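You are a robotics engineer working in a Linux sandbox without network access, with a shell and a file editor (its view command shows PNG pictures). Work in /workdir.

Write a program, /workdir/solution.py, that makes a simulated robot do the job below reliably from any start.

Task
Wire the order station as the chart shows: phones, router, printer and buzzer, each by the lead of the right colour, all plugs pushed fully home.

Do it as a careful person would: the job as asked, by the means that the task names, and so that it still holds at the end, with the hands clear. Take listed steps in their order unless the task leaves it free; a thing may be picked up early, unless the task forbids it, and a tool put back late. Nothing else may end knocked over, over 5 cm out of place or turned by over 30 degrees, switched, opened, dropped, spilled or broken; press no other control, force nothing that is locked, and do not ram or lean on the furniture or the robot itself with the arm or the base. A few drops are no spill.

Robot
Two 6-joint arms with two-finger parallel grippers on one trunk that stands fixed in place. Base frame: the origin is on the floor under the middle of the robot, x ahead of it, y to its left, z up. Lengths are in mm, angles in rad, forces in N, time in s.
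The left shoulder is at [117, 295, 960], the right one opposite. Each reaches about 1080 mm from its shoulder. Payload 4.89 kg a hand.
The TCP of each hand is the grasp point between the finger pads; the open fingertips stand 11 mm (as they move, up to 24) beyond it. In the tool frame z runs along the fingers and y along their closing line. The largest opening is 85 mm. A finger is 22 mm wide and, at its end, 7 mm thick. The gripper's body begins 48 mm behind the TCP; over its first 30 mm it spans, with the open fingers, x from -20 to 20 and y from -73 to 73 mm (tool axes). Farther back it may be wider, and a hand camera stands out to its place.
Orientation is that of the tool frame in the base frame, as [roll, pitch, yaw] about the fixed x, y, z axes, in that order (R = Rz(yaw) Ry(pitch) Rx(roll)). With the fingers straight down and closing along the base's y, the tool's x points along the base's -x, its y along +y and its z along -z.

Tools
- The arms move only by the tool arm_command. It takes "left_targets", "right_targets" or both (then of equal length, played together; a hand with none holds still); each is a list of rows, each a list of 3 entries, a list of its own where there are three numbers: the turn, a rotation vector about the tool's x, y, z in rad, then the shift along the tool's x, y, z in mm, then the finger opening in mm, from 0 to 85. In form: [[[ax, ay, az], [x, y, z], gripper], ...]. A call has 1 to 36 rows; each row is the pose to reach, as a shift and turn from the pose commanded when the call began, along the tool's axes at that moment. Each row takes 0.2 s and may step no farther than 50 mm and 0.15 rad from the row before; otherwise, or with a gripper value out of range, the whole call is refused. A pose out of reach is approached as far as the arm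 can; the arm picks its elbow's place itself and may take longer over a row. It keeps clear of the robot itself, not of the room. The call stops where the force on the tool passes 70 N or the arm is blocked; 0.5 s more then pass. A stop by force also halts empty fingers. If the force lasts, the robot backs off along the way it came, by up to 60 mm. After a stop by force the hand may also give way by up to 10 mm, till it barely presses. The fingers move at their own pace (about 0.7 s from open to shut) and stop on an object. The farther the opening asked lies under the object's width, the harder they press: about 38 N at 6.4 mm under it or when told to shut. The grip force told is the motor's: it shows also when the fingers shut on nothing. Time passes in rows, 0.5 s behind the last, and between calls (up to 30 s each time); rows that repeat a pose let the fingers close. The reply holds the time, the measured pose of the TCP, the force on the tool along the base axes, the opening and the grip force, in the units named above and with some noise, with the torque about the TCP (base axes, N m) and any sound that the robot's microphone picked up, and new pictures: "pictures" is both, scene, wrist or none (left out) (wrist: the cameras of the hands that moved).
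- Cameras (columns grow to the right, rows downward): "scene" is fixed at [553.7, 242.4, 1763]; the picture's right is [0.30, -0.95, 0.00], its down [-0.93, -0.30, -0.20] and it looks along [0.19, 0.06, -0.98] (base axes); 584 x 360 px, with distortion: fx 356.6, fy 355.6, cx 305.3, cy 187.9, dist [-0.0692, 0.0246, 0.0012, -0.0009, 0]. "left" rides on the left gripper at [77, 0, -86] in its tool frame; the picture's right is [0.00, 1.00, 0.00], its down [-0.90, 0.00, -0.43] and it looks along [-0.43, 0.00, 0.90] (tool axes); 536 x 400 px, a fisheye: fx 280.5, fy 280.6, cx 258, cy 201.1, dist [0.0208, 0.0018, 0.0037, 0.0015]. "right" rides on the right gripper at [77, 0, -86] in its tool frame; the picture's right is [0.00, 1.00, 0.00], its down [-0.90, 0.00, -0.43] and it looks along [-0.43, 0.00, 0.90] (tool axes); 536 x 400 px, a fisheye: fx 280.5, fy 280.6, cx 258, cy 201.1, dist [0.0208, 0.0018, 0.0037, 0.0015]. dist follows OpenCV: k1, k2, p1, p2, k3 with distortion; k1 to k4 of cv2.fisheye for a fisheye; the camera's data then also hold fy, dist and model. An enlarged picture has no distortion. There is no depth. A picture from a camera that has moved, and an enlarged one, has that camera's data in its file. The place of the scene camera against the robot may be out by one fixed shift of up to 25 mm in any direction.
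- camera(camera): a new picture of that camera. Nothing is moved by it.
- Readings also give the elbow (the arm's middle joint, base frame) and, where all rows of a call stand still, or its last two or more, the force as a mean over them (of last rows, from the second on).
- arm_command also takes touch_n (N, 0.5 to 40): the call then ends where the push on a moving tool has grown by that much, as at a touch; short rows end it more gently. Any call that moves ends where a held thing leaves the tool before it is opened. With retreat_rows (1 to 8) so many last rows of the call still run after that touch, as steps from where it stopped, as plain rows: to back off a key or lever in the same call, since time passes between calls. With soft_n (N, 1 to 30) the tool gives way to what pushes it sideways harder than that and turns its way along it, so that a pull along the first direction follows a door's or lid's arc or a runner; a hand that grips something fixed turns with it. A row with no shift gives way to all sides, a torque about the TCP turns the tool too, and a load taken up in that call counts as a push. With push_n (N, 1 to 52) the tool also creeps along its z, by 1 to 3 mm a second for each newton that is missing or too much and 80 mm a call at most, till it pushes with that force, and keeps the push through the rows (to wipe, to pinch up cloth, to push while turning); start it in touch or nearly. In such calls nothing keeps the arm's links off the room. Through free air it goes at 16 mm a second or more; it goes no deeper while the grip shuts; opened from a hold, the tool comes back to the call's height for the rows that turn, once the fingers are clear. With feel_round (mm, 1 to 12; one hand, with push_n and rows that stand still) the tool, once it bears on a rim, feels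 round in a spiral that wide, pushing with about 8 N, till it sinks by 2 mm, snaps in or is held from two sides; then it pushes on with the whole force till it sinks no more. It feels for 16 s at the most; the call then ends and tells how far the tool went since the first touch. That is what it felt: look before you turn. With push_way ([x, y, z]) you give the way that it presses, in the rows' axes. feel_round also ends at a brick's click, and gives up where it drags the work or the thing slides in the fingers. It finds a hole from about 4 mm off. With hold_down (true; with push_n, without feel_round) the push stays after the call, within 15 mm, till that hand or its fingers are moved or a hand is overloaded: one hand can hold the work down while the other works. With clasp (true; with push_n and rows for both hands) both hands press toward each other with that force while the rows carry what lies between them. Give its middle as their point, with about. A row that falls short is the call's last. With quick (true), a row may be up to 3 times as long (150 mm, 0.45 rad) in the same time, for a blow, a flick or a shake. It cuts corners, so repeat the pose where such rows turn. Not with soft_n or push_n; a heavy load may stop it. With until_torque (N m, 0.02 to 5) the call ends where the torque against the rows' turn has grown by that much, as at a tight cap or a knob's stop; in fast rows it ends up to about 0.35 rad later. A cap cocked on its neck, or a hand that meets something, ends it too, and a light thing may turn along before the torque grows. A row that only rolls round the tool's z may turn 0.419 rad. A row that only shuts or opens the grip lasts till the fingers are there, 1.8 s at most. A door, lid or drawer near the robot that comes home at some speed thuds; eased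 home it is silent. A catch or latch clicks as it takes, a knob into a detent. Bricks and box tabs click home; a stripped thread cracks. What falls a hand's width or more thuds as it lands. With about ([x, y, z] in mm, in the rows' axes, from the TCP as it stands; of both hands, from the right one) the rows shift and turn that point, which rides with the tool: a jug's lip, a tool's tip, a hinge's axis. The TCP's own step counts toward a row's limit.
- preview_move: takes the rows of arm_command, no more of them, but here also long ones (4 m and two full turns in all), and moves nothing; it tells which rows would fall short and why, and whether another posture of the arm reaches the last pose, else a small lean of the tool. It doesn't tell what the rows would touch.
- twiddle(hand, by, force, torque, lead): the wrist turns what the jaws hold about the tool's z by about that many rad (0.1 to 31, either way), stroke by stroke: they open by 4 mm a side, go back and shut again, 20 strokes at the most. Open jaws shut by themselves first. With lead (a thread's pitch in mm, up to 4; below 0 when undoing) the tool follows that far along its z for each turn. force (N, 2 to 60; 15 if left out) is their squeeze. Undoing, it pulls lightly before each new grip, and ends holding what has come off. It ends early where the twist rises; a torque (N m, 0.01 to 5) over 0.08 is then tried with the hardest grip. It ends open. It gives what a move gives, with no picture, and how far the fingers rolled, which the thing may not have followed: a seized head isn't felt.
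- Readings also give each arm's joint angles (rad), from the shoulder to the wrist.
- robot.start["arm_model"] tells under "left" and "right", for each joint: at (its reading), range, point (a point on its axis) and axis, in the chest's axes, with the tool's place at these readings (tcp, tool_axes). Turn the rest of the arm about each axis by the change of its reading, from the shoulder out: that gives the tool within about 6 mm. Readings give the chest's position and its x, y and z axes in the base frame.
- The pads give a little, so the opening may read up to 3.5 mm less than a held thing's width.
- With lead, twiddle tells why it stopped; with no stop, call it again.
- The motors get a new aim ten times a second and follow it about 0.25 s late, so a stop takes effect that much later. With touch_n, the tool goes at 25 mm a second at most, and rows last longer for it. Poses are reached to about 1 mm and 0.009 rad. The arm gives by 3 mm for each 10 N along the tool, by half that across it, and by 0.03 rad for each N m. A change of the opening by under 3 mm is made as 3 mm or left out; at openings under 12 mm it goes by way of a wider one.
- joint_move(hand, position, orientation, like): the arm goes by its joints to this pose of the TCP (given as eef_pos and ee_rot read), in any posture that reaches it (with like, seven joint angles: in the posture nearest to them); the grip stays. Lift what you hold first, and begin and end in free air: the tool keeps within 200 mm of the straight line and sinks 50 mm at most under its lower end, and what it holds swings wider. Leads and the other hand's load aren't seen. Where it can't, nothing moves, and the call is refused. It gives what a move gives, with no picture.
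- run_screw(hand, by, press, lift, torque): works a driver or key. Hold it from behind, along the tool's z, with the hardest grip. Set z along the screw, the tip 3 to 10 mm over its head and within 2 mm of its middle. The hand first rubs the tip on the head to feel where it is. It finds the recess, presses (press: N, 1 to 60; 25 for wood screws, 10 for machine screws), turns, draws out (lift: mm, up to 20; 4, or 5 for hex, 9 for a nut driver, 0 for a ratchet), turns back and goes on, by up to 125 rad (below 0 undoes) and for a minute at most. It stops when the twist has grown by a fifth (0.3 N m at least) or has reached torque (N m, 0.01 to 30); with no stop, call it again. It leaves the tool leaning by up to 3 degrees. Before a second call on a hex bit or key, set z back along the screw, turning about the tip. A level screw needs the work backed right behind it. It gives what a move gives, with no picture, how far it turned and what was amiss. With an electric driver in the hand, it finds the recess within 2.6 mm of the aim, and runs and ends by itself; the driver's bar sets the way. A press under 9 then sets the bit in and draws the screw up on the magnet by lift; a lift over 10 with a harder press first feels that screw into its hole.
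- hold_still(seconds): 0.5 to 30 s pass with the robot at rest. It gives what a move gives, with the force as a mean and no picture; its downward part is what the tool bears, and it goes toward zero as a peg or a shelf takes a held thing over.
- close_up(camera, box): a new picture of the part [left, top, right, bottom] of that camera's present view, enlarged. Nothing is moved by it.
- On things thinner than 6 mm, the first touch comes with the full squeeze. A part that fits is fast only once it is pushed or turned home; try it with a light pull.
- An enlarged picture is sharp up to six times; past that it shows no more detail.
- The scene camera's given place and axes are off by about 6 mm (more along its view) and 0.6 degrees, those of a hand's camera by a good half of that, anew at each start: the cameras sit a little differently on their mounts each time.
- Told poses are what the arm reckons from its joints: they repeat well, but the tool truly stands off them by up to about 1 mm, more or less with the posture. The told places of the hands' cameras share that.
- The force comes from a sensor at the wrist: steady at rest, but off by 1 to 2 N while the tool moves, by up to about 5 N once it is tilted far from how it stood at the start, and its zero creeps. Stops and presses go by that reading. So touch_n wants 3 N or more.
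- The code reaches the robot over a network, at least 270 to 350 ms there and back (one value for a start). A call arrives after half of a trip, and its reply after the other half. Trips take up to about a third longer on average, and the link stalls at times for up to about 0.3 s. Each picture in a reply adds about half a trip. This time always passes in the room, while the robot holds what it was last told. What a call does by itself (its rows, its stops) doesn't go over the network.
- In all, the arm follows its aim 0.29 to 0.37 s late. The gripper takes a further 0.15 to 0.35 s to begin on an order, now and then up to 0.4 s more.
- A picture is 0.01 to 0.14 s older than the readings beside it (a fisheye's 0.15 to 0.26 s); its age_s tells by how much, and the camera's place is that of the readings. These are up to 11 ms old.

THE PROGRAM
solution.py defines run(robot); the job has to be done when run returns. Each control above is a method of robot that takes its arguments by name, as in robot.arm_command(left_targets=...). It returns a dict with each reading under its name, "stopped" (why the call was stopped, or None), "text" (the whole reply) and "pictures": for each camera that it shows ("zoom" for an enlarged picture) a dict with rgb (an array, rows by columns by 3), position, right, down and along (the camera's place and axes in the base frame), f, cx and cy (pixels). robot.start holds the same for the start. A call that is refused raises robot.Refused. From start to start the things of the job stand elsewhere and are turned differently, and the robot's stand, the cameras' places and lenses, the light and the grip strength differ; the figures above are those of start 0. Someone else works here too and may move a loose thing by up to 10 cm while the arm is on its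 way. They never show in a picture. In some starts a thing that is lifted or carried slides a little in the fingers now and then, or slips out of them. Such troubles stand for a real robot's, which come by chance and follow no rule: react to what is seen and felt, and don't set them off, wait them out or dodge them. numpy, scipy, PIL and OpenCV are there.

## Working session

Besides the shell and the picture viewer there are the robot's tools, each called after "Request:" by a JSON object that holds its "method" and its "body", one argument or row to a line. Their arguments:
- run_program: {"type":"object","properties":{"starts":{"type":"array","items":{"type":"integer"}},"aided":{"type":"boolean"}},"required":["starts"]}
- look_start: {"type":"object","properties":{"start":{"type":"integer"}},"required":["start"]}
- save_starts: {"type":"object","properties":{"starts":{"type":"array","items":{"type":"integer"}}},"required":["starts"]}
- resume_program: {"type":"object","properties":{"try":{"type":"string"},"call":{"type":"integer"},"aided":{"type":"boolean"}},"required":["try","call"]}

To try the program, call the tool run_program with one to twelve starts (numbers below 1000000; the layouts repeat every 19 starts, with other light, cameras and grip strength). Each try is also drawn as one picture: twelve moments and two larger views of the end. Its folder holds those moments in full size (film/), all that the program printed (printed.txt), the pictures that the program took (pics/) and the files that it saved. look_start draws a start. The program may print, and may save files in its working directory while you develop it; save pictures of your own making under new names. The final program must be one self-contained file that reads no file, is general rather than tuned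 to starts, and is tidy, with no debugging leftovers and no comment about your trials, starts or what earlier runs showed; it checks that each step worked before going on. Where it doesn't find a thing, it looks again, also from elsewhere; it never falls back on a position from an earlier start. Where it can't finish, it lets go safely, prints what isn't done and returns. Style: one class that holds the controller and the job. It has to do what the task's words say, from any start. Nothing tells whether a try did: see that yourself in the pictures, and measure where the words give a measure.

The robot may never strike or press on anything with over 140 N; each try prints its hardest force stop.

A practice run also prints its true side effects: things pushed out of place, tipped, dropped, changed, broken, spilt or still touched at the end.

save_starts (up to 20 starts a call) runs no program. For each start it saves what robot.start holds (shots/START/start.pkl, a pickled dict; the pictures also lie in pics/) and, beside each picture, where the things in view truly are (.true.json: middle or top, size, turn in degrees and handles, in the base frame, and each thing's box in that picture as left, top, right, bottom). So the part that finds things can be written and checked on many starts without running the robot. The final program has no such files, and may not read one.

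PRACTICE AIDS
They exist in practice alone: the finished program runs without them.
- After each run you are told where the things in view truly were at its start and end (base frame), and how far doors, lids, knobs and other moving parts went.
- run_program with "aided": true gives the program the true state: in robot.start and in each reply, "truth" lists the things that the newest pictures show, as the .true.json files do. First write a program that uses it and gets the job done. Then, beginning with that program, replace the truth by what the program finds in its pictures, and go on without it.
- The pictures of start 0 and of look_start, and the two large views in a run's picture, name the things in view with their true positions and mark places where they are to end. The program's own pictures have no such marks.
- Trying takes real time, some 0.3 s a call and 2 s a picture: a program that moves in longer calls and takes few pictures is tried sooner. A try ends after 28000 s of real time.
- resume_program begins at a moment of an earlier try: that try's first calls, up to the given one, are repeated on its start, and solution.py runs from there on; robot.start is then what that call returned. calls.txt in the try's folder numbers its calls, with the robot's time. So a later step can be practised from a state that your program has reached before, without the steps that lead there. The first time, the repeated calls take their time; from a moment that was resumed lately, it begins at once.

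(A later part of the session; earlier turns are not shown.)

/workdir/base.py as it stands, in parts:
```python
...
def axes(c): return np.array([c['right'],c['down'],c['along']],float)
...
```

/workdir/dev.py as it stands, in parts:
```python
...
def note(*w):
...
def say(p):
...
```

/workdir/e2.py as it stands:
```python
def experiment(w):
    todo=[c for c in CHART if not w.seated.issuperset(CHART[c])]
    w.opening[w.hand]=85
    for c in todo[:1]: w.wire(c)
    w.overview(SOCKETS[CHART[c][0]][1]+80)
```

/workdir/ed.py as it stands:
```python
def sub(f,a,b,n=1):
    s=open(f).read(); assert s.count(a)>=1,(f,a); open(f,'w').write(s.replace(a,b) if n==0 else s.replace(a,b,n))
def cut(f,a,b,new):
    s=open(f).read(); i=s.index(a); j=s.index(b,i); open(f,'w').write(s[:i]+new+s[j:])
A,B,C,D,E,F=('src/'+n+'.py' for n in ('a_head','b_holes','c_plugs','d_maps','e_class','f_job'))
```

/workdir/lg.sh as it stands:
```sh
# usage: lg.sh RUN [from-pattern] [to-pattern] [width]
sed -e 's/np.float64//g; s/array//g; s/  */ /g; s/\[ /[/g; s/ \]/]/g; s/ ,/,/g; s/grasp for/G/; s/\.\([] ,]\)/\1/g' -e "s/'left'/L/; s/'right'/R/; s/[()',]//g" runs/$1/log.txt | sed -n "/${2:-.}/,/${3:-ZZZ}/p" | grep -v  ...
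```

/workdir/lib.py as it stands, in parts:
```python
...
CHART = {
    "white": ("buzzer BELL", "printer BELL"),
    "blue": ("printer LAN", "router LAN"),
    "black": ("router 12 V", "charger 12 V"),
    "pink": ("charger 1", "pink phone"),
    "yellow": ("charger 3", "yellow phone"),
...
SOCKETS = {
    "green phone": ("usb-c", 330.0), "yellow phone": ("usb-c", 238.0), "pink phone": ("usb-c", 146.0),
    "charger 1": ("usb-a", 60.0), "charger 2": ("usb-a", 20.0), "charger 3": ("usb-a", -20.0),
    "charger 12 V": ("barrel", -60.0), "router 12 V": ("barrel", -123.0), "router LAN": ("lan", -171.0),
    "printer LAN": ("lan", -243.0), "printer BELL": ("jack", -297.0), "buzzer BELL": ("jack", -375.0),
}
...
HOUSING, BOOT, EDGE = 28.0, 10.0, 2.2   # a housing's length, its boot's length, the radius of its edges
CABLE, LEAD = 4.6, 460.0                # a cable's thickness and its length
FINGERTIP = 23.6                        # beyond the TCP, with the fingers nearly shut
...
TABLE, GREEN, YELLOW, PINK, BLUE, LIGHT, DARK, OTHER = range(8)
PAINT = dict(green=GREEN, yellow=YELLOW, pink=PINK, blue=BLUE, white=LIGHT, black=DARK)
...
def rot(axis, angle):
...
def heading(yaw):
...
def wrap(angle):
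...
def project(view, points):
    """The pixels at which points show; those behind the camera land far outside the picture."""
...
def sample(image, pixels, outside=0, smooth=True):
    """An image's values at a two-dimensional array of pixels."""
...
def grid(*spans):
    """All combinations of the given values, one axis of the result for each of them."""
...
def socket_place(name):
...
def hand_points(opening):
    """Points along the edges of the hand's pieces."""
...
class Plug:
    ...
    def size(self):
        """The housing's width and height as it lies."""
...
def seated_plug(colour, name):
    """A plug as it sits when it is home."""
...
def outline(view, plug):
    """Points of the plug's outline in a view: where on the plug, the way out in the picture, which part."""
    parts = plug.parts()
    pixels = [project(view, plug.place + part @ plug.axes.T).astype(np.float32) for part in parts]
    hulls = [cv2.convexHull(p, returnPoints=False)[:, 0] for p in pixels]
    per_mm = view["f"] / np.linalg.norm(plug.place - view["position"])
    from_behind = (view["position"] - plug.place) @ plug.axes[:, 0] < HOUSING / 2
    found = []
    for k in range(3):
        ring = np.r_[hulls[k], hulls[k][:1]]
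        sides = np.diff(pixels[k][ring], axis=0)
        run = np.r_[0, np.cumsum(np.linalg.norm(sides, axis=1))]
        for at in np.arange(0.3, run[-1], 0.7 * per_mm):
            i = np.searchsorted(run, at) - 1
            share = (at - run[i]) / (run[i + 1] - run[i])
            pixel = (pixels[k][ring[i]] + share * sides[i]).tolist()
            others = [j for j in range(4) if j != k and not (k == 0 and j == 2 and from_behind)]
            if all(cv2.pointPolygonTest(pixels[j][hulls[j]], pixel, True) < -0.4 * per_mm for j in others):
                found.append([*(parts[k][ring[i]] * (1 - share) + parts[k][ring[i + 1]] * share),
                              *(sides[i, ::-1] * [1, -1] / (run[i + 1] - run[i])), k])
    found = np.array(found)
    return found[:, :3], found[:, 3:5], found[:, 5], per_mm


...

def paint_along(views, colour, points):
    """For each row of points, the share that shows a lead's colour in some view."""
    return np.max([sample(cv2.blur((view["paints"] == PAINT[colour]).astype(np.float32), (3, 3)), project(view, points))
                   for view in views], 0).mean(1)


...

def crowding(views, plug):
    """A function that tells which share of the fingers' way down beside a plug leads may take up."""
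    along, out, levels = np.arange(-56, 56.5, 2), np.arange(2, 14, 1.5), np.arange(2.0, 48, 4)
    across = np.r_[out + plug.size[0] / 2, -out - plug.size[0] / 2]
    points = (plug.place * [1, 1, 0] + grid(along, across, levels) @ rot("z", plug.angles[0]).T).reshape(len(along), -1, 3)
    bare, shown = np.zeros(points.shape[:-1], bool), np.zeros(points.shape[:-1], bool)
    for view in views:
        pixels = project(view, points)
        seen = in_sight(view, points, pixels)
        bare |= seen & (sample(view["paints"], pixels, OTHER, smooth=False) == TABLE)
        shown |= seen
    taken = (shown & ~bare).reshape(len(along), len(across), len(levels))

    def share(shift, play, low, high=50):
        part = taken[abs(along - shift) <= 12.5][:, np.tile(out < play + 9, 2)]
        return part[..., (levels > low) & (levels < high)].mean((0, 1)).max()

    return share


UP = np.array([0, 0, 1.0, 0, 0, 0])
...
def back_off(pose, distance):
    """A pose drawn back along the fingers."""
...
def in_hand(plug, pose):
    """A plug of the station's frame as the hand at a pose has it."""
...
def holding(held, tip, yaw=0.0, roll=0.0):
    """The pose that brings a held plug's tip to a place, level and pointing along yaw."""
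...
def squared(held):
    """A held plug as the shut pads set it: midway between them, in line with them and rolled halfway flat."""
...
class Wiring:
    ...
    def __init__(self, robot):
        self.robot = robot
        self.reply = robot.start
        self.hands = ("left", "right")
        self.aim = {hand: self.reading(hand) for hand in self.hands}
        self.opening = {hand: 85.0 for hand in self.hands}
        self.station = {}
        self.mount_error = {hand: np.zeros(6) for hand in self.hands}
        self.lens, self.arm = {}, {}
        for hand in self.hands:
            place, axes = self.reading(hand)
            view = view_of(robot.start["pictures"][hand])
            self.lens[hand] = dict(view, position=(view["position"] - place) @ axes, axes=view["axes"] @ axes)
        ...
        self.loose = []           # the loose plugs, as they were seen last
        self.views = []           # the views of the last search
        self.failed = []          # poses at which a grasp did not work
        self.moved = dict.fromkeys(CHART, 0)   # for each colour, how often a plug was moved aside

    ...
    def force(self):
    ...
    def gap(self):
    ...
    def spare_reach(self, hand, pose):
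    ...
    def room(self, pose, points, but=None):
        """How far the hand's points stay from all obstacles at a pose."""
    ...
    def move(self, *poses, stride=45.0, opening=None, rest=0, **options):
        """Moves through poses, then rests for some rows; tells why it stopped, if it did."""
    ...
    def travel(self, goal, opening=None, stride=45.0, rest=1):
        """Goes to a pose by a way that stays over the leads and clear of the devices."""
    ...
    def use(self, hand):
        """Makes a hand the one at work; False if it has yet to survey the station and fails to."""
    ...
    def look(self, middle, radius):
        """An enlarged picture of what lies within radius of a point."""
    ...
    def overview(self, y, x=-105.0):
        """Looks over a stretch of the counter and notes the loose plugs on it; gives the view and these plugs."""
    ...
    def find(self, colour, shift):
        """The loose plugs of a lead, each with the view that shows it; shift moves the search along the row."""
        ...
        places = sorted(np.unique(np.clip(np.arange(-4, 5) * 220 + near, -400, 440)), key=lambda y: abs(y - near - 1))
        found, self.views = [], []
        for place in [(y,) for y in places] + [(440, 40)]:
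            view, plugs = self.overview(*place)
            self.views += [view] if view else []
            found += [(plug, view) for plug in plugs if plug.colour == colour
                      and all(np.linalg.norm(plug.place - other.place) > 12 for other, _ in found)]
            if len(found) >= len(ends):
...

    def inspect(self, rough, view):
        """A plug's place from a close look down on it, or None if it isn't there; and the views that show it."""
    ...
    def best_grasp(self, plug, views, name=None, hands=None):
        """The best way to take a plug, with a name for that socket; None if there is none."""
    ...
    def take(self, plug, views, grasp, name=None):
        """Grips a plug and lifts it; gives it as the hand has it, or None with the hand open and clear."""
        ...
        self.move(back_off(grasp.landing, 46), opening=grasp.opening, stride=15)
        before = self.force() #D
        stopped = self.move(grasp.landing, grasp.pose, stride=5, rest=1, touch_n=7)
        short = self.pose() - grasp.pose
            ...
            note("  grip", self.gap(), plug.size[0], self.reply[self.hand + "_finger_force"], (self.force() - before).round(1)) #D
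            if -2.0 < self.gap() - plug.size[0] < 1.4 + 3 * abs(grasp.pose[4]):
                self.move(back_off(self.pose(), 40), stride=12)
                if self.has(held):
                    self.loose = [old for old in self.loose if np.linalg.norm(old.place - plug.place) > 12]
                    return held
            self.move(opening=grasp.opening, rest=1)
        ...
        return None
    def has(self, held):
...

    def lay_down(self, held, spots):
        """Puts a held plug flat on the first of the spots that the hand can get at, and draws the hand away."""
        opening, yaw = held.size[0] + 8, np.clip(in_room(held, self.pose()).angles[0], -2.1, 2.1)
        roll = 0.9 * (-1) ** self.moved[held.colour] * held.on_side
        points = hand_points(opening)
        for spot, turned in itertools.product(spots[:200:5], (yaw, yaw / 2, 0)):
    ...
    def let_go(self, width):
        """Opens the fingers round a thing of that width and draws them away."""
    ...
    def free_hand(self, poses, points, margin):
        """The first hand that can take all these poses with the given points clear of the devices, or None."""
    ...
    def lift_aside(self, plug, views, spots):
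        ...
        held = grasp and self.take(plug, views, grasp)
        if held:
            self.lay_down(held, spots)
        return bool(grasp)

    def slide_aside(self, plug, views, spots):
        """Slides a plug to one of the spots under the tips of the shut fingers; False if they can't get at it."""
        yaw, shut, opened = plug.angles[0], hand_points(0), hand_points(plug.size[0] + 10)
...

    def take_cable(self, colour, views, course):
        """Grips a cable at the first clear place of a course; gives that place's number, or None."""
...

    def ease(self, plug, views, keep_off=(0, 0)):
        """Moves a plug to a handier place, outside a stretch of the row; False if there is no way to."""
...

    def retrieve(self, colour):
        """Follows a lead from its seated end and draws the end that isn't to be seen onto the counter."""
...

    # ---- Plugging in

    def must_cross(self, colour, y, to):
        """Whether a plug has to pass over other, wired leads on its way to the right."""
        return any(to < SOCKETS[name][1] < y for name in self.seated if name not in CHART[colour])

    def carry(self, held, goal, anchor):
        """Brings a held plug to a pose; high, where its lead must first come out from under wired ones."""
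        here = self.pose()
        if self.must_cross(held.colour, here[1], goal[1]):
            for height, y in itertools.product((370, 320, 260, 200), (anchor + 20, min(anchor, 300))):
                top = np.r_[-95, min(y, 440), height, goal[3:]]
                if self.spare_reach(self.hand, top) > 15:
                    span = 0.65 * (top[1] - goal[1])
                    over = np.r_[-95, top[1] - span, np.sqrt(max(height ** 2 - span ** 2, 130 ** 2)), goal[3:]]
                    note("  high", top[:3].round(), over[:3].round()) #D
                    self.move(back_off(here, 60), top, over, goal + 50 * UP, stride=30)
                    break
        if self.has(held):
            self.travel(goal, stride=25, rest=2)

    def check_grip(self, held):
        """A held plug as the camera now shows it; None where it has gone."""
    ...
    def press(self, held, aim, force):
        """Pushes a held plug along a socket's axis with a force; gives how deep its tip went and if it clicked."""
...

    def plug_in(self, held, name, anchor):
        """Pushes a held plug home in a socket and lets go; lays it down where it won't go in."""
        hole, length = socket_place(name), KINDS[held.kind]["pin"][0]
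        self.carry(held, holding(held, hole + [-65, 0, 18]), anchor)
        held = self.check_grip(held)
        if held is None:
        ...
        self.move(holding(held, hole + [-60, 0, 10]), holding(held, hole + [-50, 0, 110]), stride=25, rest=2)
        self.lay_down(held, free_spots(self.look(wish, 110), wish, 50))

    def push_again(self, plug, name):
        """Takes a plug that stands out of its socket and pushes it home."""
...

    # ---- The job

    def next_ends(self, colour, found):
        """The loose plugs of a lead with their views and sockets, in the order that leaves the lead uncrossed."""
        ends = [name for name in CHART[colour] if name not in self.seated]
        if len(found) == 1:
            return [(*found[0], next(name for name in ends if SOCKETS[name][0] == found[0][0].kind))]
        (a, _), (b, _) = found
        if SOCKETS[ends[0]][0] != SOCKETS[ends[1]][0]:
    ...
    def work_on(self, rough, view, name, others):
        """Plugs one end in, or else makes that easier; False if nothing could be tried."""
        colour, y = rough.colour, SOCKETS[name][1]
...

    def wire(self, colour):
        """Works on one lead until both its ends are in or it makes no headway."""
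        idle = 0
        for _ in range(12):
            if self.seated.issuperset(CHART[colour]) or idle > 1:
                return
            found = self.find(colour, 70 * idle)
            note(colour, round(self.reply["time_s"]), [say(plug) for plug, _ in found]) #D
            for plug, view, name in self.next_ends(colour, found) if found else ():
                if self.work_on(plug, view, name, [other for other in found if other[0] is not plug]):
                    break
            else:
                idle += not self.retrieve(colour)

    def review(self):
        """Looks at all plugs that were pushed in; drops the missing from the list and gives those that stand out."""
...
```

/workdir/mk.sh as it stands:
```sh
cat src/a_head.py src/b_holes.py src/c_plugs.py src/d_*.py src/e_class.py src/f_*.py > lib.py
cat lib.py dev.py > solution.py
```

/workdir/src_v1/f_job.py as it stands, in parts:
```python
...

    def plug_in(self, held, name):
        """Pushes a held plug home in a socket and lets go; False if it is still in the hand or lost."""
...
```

```bash
cd /workdir && python3 - <<'EOF'
from ed import *
sub(F,'''        before = self.force() #D
''','''        before = self.force()
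''')
sub(F,'''            if -2.0 < self.gap() - plug.size[0] < 1.4 + 3 * abs(grasp.pose[4]):''','''            jammed = np.linalg.norm(self.force() - before) > 10   # a cable is caught under a finger
            if not jammed and -2.0 < self.gap() - plug.size[0] < 1.4 + 3 * abs(grasp.pose[4]):''')
sub(D,"return part[..., (levels > low) & (levels < high)].mean((0, 1)).max()","return part[..., (levels > low) & (levels < high)].any(2).mean()")
cut(D,'def paint_along','def crowding','''def paint_along(view, colour, points):
    """For each row of points, the share that shows a lead's colour."""
    return sample(cv2.blur((view["paints"] == PAINT[colour]).astype(np.float32), (3, 3)), project(view, points)).mean(1)


def trace(view, plug):
    """The course of the cable behind a plug as it shows on the counter: rows of x, y and yaw, 5 mm apart."""
    path = [np.r_[(plug.place - (HOUSING / 2 + BOOT) * plug.axes[:, 0])[:2], plug.angles[0] + np.pi]]
    kinks, bends = grid(np.linspace(-0.4, 0.4, 9), np.linspace(-0.04, 0.04, 9)).reshape(-1, 2).T
    while len(path) < 36:
        yaws = path[-1][2] + kinks[:, None] + bends[:, None] * np.arange(0, 30, 2.5)
        points = [*path[-1][:2], CABLE / 2] + 2.5 * np.cumsum(np.stack([np.cos(yaws), np.sin(yaws), 0 * yaws], -1), 1)
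        score = paint_along(view, plug.colour, points) - 0.3 * abs(kinks) - 2 * abs(bends)
        if score.max() < 0.2:
            break
        path.append(np.r_[points[score.argmax(), 1, :2], yaws[score.argmax(), 2]])
    return np.array(path)


''')
sub(A,"CABLE, LEAD = 4.6, 460.0                # a cable's thickness and its length","CABLE = 4.6                             # a cable's thickness")
sub(E,"        self.views = []           # the views of the last search\n","")
sub(F,"found, self.views = [], []","found = []")
sub(F,"            self.views += [view] if view else []\n","")
cut(F,'    def take_cable','    def ease','''    def take_cable(self, plug, view):
        """Grips a plug's cable at the nearest clear place; gives the way and the length from there to the plug, or None."""
        points, options = hand_points(18), []
        beside = grid(np.arange(-12, 13, 3), (-16, -12, -8, 8, 12, 16), CABLE / 2).reshape(1, -1, 3)
        for i, (x, y, yaw) in list(enumerate(trace(view, plug)))[3:]:
            taken = sample(view["paints"], project(view, [x, y, 0] + beside @ rot("z", yaw).T), OTHER, smooth=False) != TABLE
            for turn, tilt in itertools.product((0, np.pi), (0, 0.15)):
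                pose = np.array([x, y, 0.4 + 11 * tilt, yaw + turn, 0, tilt])
                tried = sum(np.linalg.norm((old - pose)[:2]) < 12 for old in self.failed)
                cost = i / 10 + 30 * taken.mean() + 4 * tilt + 0.2 * abs(wrap(pose[3])) + 3 * tried
                options.append((cost, pose, yaw + np.pi, 5 * i + BOOT + HOUSING / 2))
        for cost, pose, yaw, length in sorted(options, key=lambda option: option[0]):
            hand = cost < 10 and self.free_hand([back_off(pose, d) for d in (0, 20, 46)], points, 3)
            if hand and self.use(hand):
                break
        else:
            return None
        self.travel(back_off(pose, 46), opening=18, rest=2)
        sideways = np.arange(-12, 12.5)
        lines = grid(np.arange(-10, 11), sideways, CABLE / 2)[:, :, 0].transpose(1, 0, 2) @ rot("z", pose[3]).T + [*pose[:2], 0]
        share = np.convolve(paint_along(self.look(pose[:3], 30), plug.colour, lines), np.ones(5) / 5, "same")
        pose[:3] += sideways[(share - abs(sideways) / 100).argmax()] * heading(pose[3] + np.pi / 2)
        note("  cable", length, round(cost, 1), pose.round(2), sideways[share.argmax()], round(share.max(), 2)) #D
        if share.max() > 0.25 and self.room(pose, points) > 1.5:
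            self.move(back_off(pose, 46), stride=15)
            if self.move(pose, stride=4, rest=1, touch_n=5):
                self.move(self.pose() + 0.5 * UP)
            self.move(opening=0, rest=1)
            note("  pinch", self.gap(), (self.pose() - pose)[:3].round(1)) #D
            if 0.6 < self.gap() < CABLE + 2.5:
                return yaw, length
        self.failed.append(pose)
        self.let_go(10)
        return None

    def tug_aside(self, plug, views, spots):
        """Lifts a plug by its cable and lays it along the row on one of the spots; False if the cable can't be gripped."""
        grip = self.take_cable(plug, views[-1])
        if grip is None:
            return False
        (yaw, length), here = grip, self.pose()
        side, (x, y, _) = np.copysign(1, np.sin(yaw)), next((spot for spot in spots if spot[0] < -90), (-120, here[1], 0))
        angles, height = [here[3] + wrap(side * np.pi / 2 - yaw), 0, 0], length + 20
        low = np.r_[x, np.clip(y - side * length, -420, 460), 7, angles]
        for pose in (back_off(here, 15), np.r_[min(here[0], x), here[1], height, here[3:]],
                     np.r_[x, y - side * 0.5 * length, height, angles], low):
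            if self.spare_reach(self.hand, pose) > 10 and self.room(pose, hand_points(18)) > 1.5:
                stopped = self.move(pose, stride=5, touch_n=5)
                note("  draw", pose.round(1), bool(stopped), self.pose()[:3].round(), self.gap()) #D
        self.let_go(10)
        return True

''')
cut(F,'    def retrieve','    def check_grip','''    # ---- Plugging in

    def must_cross(self, colour, y, to):
        """Whether a plug has to pass over other, wired leads on its way to the right."""
        return any(to < SOCKETS[name][1] < y for name in self.seated if name not in CHART[colour])

    def swing(self, held, name, y):
        """Raises a held plug high over a place in the row, which draws its lead out from under others, and on to a socket."""
        goal = holding(held, socket_place(name) + [-65, 0, 68])
        for height, y in itertools.product((370, 320, 260, 200), (y, min(y, 300))):
            top = np.r_[-95, min(y, 440), height, goal[3:]]
            if self.spare_reach(self.hand, top) > 15:
                span = 0.65 * (top[1] - goal[1])
                over = np.r_[-95, top[1] - span, np.sqrt(max(height ** 2 - span ** 2, 130 ** 2)), goal[3:]]
                note("  high", top[:3].round(), over[:3].round()) #D
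                self.move(back_off(self.pose(), 60 * (self.pose()[2] < 100)), top, over, goal, stride=30)
                return

''')
sub(F,"def plug_in(self, held, name, anchor):","def plug_in(self, held, name):")
sub(F,"        self.carry(held, holding(held, hole + [-65, 0, 18]), anchor)\n","        if self.has(held):\n            self.travel(holding(held, hole + [-65, 0, 18]), stride=25, rest=2)\n")
cut(F,'    def push_again','    # ---- The job','''    def take_seated(self, plug):
        """Grips a plug that sits in a socket; gives it as the hand has it, or None with the hand open and clear."""
        pose = np.r_[plug.place - [5, 0, plug.size[1] / 2 - 2], 0, 0, 0.25]
        self.travel(back_off(pose, 45), opening=plug.size[0] + 12, rest=2)
        if not self.move(pose, stride=5, rest=1, touch_n=7):
            self.move(opening=0, rest=1)
            held = squared(in_hand(plug, self.pose()))
            note("  regrip", self.gap(), self.force().round(1)) #D
            if self.has(held):
                return held
        self.let_go(plug.size[0])
        return None

    def push_again(self, plug, name):
        """Takes a plug that stands out of its socket and pushes it home."""
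        held = self.take_seated(replace(plug, place=socket_place(name) * [0, 1, 1] + plug.place * [1, 0, 0], axes=np.eye(3)))
        if held:
            if self.press(held, socket_place(name), 24)[1]:
                self.press(held, socket_place(name), 16)
            self.let_go(held.size[0])

    def lay_anew(self, colour):
        """Unplugs a half wired lead, hoists it, lays its other end on the open counter and plugs it in again."""
        name = next((name for name in CHART[colour] if name in self.seated), None)
        held = name and self.take_seated(seated_plug(colour, name))
        if not held:
            return False
        stopped = self.move(self.pose() - [30, 0, 0, 0, 0, 0], stride=2, touch_n=35)
        note("  unplug", bool(stopped), self.pose().round(1), self.gap(), self.reply["text"][-60:].replace("\\n", " ")) #D
        if stopped or not self.has(held):
            self.let_go(held.size[0])
            return False
        self.seated.remove(name)
        y, side = SOCKETS[name][1], 1 if SOCKETS[name][1] < 140 else -1
        tops = [np.r_[-80, y + side * along, height, 0, 0, tilt]
                for height in (540, 490, 440) for along in (350, 290) for tilt in (0.4, 0.8, 1.1)]
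        top = next((top for top in tops if self.spare_reach(self.hand, top) > 15), tops[-1])
        note("  hoist", top) #D
        self.move(self.pose() + [-20, 0, 70, 0, 0, 0], top, stride=20, rest=10)
        self.swing(held, name, top[1] - side * 120)
        self.plug_in(held, name)
        return True

''')
cut(F,'''        if held:
            anchors''','        return bool(grasp)\n\n    def wire','''        if held:
            ends = [SOCKETS[end][1] for end in CHART[colour] if end in self.seated] + [other.place[1] for other, _ in others]
            if self.must_cross(colour, plug.place[1], y):
                self.swing(held, name, (ends + [plug.place[1]])[0] + 20)
            self.plug_in(held, name)
''')
cut(F,'    def wire(','    def review','''    def wire(self, colour):
        """Works on one lead until both its ends are in or it makes no headway."""
        idle = 0
        for _ in range(12):
            if self.seated.issuperset(CHART[colour]) or idle > 2:
                return
            found = self.find(colour, 70 * (idle % 2))
            note(colour, round(self.reply["time_s"]), [say(plug) for plug, _ in found]) #D
            if not any(self.work_on(plug, view, name, [other for other in found if other[0] is not plug])
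                       for plug, view, name in self.next_ends(colour, found)):
                idle += 1
            if (idle == 2 or self.moved[colour] > 4) and self.lay_anew(colour):
                idle = 0

''')
sub(F,'''        if len(found) == 1:
            return [(*found[0], next(name for name in ends if SOCKETS[name][0] == found[0][0].kind))]
''','''        if len(found) < 2:
            return [(plug, view, next(name for name in ends if SOCKETS[name][0] == plug.kind)) for plug, view in found]
''')
EOF
python3 res.py e2.py 009_start6 73; python3 -m pyflakes lib.py 2>/dev/null | grep -v "note\|say"
```

```text
009_start6 call 257 time 533.6
```

Request:
{"method": "resume_program", "body": {
  "try": "009_start6",
  "call": 257,
  "aided": true
}}

```text
start 6: the program ran to its end; ended at 675 s after 64 calls; force stops 0; side effects: none; picture: runs/013_start6/film.png
truly, at the start (base frame, mm): green lead middle [860.0, 466.0, 742.0]; green plug middle [852.0, 597.0, 745.0], turned 22.0 degrees; green plug middle [812.0, 579.0, 744.0], turned 22.0 degrees; yellow lead middle [724.0, 371.0, 742.0]; yellow plug middle [721.0, 472.0, 745.0], turned -11.0 degrees; yellow plug middle [678.0, 479.0, 744.0], turned -11.0 degrees; pink lead middle [811.0, 199.0, 742.0]; pink plug middle [819.0, 329.0, 745.0], turned 13.0 degrees; pink plug middle [776.0, 318.0, 744.0], turned 13.0 degrees; black lead middle [623.0, 189.0, 730.0]; black plug middle [718.0, 273.0, 746.0], turned -39.0 degrees; black plug middle [684.0, 301.0, 746.0], turned -39.0 degrees; blue lead middle [772.0, -161.0, 742.0]; blue plug middle [813.0, -37.0, 746.0], turned -8.0 degrees; blue plug middle [769.0, -31.0, 746.0], turned -8.0 degrees; white lead middle [710.0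, -90.0, 742.0]
truly, at the end (base frame, mm): green lead middle [861.0, 466.0, 742.0]; green plug middle [852.0, 597.0, 745.0], turned 22.0 degrees; green plug middle [813.0, 579.0, 744.0], turned 28.0 degrees; yellow lead middle [755.0, 332.0, 760.0]; yellow plug middle [850.0, 225.0, 780.0], turned -90.0 degrees; yellow plug middle [849.0, 483.0, 780.0], turned -90.0 degrees; pink lead middle [728.0, 361.0, 757.0]; pink plug middle [850.0, 305.0, 780.0], turned -90.0 degrees; pink plug middle [849.0, 391.0, 780.0], turned -90.0 degrees; black lead middle [726.0, 147.0, 758.0]; black plug middle [851.0, 122.0, 779.0], turned -90.0 degrees; black plug middle [851.0, 185.0, 780.0], turned -90.0 degrees; blue lead middle [718.0, -9.0, 754.0]; blue plug middle [853.0, 2.0, 780.0], turned -90.0 degrees; blue plug middle [793.0, -45.0, 746.0], turned -146.0 degrees; white lead middle [726.0, -93.0, 759.0]
```

```bash
cd /workdir; R=$(ls runs | tail -1); sh lg.sh $R . ZZZ 170
```

```text
[1][2][3][4][5][6]yellow 559 []
[7][8][9][10][11][12][13]yellow 588 []
 regrip 16.8 [-0.3 -2.5 -0.5]
 unplug False [-48.9 -20.8 36.8 -0 -0 0.3] 16.8 1.0 0.0 0.0] [0.0 1.0 0.0] [0.0 0.0 1.0]] heard: pop
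 hoist [-80 330 540 0 0 0.4]
 high [-95 210 370] [-95 60 338]
[14] held usb-a [-88.8 -20.5 58.7] [-0 -0 -1] 0.73 moved [0.4 0.8 -0.1] [0.1 -0.1 -0.7]
 press 24 True True [9.4 -0.3 -0.1] [-0.7 -0.6 -1.2]
[16]yellow 639 [usb-c [-65.7 211.6 4.6] [34 3 -2] 0.78]
 G yellow phone 0.24 L [-69.08 210.83 2.2 0.57 0.04 0.06] 0 23.0
[18] hover usb-c [-67 212.5 6.4] [32 0 -9] 0.98
 G yellow phone 0.0 L [-69.38 210.94 4.36 0.56 0 0.04] 0 23.0
 down False [0.5 0.1 -0.6] [0.6 -0.2 0.7]
 grip 13.3 13.0 44.9 [0.6 0.1 0.3]
[19] held usb-c [-86.4 238 58.7] [0 -1 0] 0.82 moved [-0.2 0.5 0] [-0 -0.7 0.2]
 press 24 True True [6.7 -0.1 -0.3] [-1.4 -0 -0.9]
[21]END [charger 2 green phone] 674.8 real 260
```

```bash
cd /workdir && ls runs/009_start3 | grep -v pkl; head -c 600 runs/009_start3/printed.txt; python3 - <<'EOF'
from ed import *
sub(F,"tops = [np.r_[-80,","tops = [np.r_[-100,")
sub(F,'''    def lay_down(self, held, spots):''','''    def lay_down(self, held, spots, roll=0.0):''')
sub(F,"        roll = 0.9 * (-1) ** self.moved[held.colour] * held.on_side\n","")
sub(F,"            self.lay_down(held, spots)\n","            self.lay_down(held, spots, 0.9 * (-1) ** self.moved[plug.colour] * plug.on_side)\n")
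EOF
cat > e3.py <<'E'
def experiment(w):
    for colour,kind,name,y in (('yellow','usb-a','charger 3',250),):
        def state():
            view,plugs=w.overview(y)
            t=w.robot.camera(camera=w.hand).get('truth'); t=t['things'] if isinstance(t,dict) else t
            tr=[(x['centre'],x['yaw'],x['size']) for x in t if colour+' plug' in x['name']]
            note('truth',tr,[say(p) for p in plugs if p.colour==colour])
            rough=max((p for p in plugs if p.colour==colour and p.kind==kind),key=lambda p:p.fit)
            return w.inspect(rough,view)
        plug,views=state(); yaw0=plug.angles[0]; faces=0
        for k in range(4):
            g=w.best_grasp(plug,views); held=g and w.take(plug,views,g)
            if held:
                was=plug.on_side
                w.lay_down(held,np.array([plug.place+[12,0,0]]*3),-0.9 if was else -1.3)
            plug,views=state()
            if held and was and not plug.on_side: break
        g=w.best_grasp(plug,views,name); held=w.take(plug,views,g,name)
        w.plug_in(held,name); y=0
        w.overview(0); t=w.robot.camera(camera=w.hand).get('truth'); t=t['things'] if isinstance(t,dict) else t
        note([(x['centre'],x['yaw'],x['size']) for x in t if colour+' plug' in x['name']])
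E
python3 res.py e3.py 009_start4 $(sh lg.sh 009_start4 | grep -a '\]blue' | head -1 | sed 's/.*\[\([0-9]*\)\]blue.*/\1/')
```

```text
calls.txt
film
film.png
log.txt
pics
printed.txt
solution.py
missing [] real 1755
009_start4 call 128 time 281.6
```

Request:
{"method": "resume_program", "body": {
  "try": "009_start4",
  "call": 47,
  "aided": true
}}

```text
start 4: the program ran to its end; ended at 282 s after 84 calls; force stops 0; side effects: none; picture: runs/014_start4/film.png
truly, at the start (base frame, mm): green lead middle [850.0, 502.0, 742.0]; green plug middle [811.0, 627.0, 745.0], turned 40.0 degrees; green plug middle [777.0, 598.0, 744.0], turned 40.0 degrees; yellow lead middle [646.0, 400.0, 740.0]; yellow plug middle [726.0, 502.0, 745.0], turned -28.0 degrees; yellow plug middle [686.0, 521.0, 744.0], turned -28.0 degrees; pink lead middle [791.0, 153.0, 742.0]; pink plug middle [830.0, 276.0, 745.0], turned -8.0 degrees; pink plug middle [786.0, 281.0, 744.0], turned -8.0 degrees; black lead middle [678.0, 179.0, 742.0]; black plug middle [746.0, 289.0, 746.0], turned -22.0 degrees; black plug middle [705.0, 305.0, 746.0], turned -22.0 degrees; blue lead middle [755.0, -158.0, 742.0]; blue plug middle [821.0, -46.0, 746.0], turned -22.0 degrees; blue plug middle [780.0, -29.0, 746.0], turned -22.0 degrees; white lead middle [685.0, -146.0, 742.0]
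truly, at the end (base frame, mm): green lead middle [850.0, 502.0, 742.0]; green plug middle [811.0, 627.0, 745.0], turned 40.0 degrees; green plug middle [777.0, 599.0, 744.0], turned 40.0 degrees; yellow lead middle [692.0, 323.0, 750.0]; yellow plug middle [850.0, 225.0, 780.0], turned -90.0 degrees; yellow plug middle [686.0, 518.0, 744.0], turned -15.0 degrees; pink lead middle [791.0, 153.0, 742.0]; pink plug middle [830.0, 276.0, 745.0], turned -8.0 degrees; pink plug middle [786.0, 281.0, 744.0], turned -8.0 degrees; black lead middle [678.0, 179.0, 742.0]; black plug middle [746.0, 289.0, 746.0], turned -22.0 degrees; black plug middle [705.0, 305.0, 746.0], turned -22.0 degrees; blue lead middle [755.0, -158.0, 742.0]; blue plug middle [821.0, -46.0, 746.0], turned -22.0 degrees; blue plug middle [780.0, -29.0, 746.0], turned -22.0 degrees; white lead middle [698.0, -158.0, 750.0]
```

```bash
cd /workdir; R=$(ls runs | tail -1); sh lg.sh $R . ZZZ 220
```

```text
[1]truth [[726.0 502.0 745.0] -28.0 [17.0 10.0 47.0] [686.0 521.0 744.0] -28.0 [13.0 9.0 44.0]] [usb-c [-177.4 278 4.7] [62 -1 2] 0.92 usb-a [-138.7 257.1 5.1] [62 1 1] 0.90]
 G None 0.0 L [-138.59 257.44 1.7 1.08 0 0.01] 0 27.0
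[3] hover usb-a [-138.6 257.4 4.9] [62 -0 -1] 0.95
 G None 0.0 L [-138.64 257.36 1.9 1.08 -0 -0.02] 0 27.0
 down False [0.1 -0.4 -0.1] [-0.6 -0.4 -0.8]
 grip 16.8 17.0 45.0 [-0.5 -0.4 -1]
 lay [-124.08 255.77 40.9 1.08 -1.3 0.01]
[4]truth [[753.0 491.0 745.0] -40.0 [17.0 10.0 47.0] [686.0 521.0 744.0] -28.0 [13.0 9.0 44.0]] [usb-a [-111 246.5 5] [50 1 1] 0.88 usb-c [-177.5 278 4.7] [62 -0 2] 0.90]
 G None 0.0 L [-111.02 246.75 1.73 0.87 0.01 0.01] 0 27.0
[6] hover usb-a [-110.7 247 5] [50 -0 -1] 0.95
 G None 0.0 L [-110.69 246.97 1.96 0.87 -0 -0.02] 0 27.0
 down False [0.4 0.3 0.1] [0.9 1.1 -0.1]
 grip 16.8 17.0 44.5 [1 1 0]
 lay [-96.62 245.29 40.95 0.87 -1.3 0]
[7]truth [[770.0 480.0 745.0] -45.0 [17.0 10.0 47.0] [685.0 520.0 744.0] -30.0 [13.0 9.0 44.0]] [usb-c [-179.1 276.4 4.7] [60 -0 2] 0.91 usb-a [-93.9 234.8 5] [45 1 0] 0.89]
 G None 0.0 L [-93.76 235.18 1.91 0.79 0.01 0.01] 0 27.0
[9] hover usb-a [-93.5 235.3 4.9] [45 0 -1] 0.95
 G None 0.0 L [-93.59 235.25 1.94 0.79 0 -0.02] 0 27.0
 down False [0.1 0.4 0.3] [-0.8 -0.6 0.3]
 grip 17.2 17.0 44.8 [-0.6 -0.7 0.6]
 lay [-79.69 233.6 41.03 0.79 -1.3 0.01]
[10]truth [[794.0 468.0 745.0] -50.0 [17.0 10.0 47.0] [684.0 520.0 744.0] -30.0 [13.0 9.0 44.0]] [usb-a [-70.3 223.2 4.9] [40 0 -0] 0.89 usb-c [-179.2 276.8 4.7] [60 0 2] 0.91]
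 G None 0.0 L [-69.91 223.47 2 0.7 -0.01 0.01] 0 27.0
[12] hover usb-a [-70 223.7 4.9] [40 0 -1] 0.95
 G None 0.0 L [-70 223.7 1.94 0.7 0 -0.02] 0 27.0
 down False [0.1 -0.1 0.9] [0.1 -0.1 -0.2]
 grip 16.8 17.0 44.6 [0.2 0.1 -0.1]
 lay [-56.62 221.78 40.94 0.7 -1.3 0]
[13]truth [[813.0 460.0 745.0] -55.0 [17.0 10.0 47.0] [684.0 520.0 744.0] -30.0 [13.0 9.0 44.0]] [usb-c [-179.4 276.8 4.7] [60 -0 2] 0.90 usb-a [-51 214.7 5.1] [35 0 1] 0.83]
 G charger 3 0.0 L [-52.56 213.68 2.71 0.62 -0.01 0.21] 0 27.0
[15] hover usb-a [-50.7 215.4 5.1] [36 0 -0] 0.94
 G charger 3 0.0 L [-52.74 213.93 2.5 0.62 0 0.2] 0 27.0
 down False [-0.3 -0.1 0.1] [-0.5 1.1 -0.1]
 grip 16.8 17.0 45.3 [-0.5 1.3 -0.1]
[16] held usb-a [-88.3 -20.4 57] [-0 -0 -0] 0.79 moved [0.1 -0.4 0] [0.1 -0.1 -0.2]
 press 24 True True [9.5 0.3 -0.6] [-3.9 -0.3 -1.5]
[18][[850.0 225.0 780.0] -90.0 [17.0 10.0 47.0] [686.0 518.0 744.0] -15.0 [13.0 9.0 44.0]]
END [charger 1 charger 12 V charger 2 green phone pink phone printer LAN router 12 V router LAN yellow phone] 279.0 real 325
```

```bash
cd /workdir && python3 - <<'EOF'
from ed import *
sub(F,"def swing(self, held, name, y):","def swing(self, held, name, y, yaw=0.0):")
sub(F,"top = np.r_[-95, min(y, 440), height, goal[3:]]","top = np.r_[-95, min(y, 440), height, goal[3:] + [yaw, 0, 0]]")
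sub(F,"130 ** 2)), goal[3:]]","130 ** 2)), top[3:]]")
cut(F,"        tops = [np.r_[-100,","        top = next(",'''        tops = [np.r_[-100, y + side * along, height, -side * yaw, 0, tilt] for height in (540, 490, 440)
                for along in (350, 290) for yaw in (1.3, 0.8, 0.3) for tilt in (0.3, 0.7, 1.1)]
''')
sub(F,"self.swing(held, name, top[1] - side * 120)","self.swing(held, name, top[1] - side * 110, -side * 1.2)")
sub(F,'''"""Pushes a held plug home in a socket and lets go; lays it down where it won't go in."""''','''"""Pushes a held plug home in a socket and lets go; False if it slips, or won't go in and is laid down."""''')
s=open(F).read(); i=s.index('    def plug_in'); j=s.index('    def take_seated')
b=s[i:j].replace("                    return\n","                    return True\n").replace("            return\n","            return False\n").replace("wish, 50))\n","wish, 50))\n        return False\n")
open(F,'w').write(s[:i]+b+s[j:])
sub(F,'''            self.plug_in(held, name)
        return bool(grasp)''','''            return self.plug_in(held, name)
        return bool(grasp)''')
sub(F,"Plugs one end in, or else makes that easier; False if nothing could be tried.","Plugs one end in, or else makes that easier; False if neither works.")
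EOF
sh mk.sh; sed -n '/def plug_in/,/def take_seated/p' lib.py | grep -n return; nproc
```

```text
8:            return False
23:                    return True
30:                return False
34:        return False
2
```

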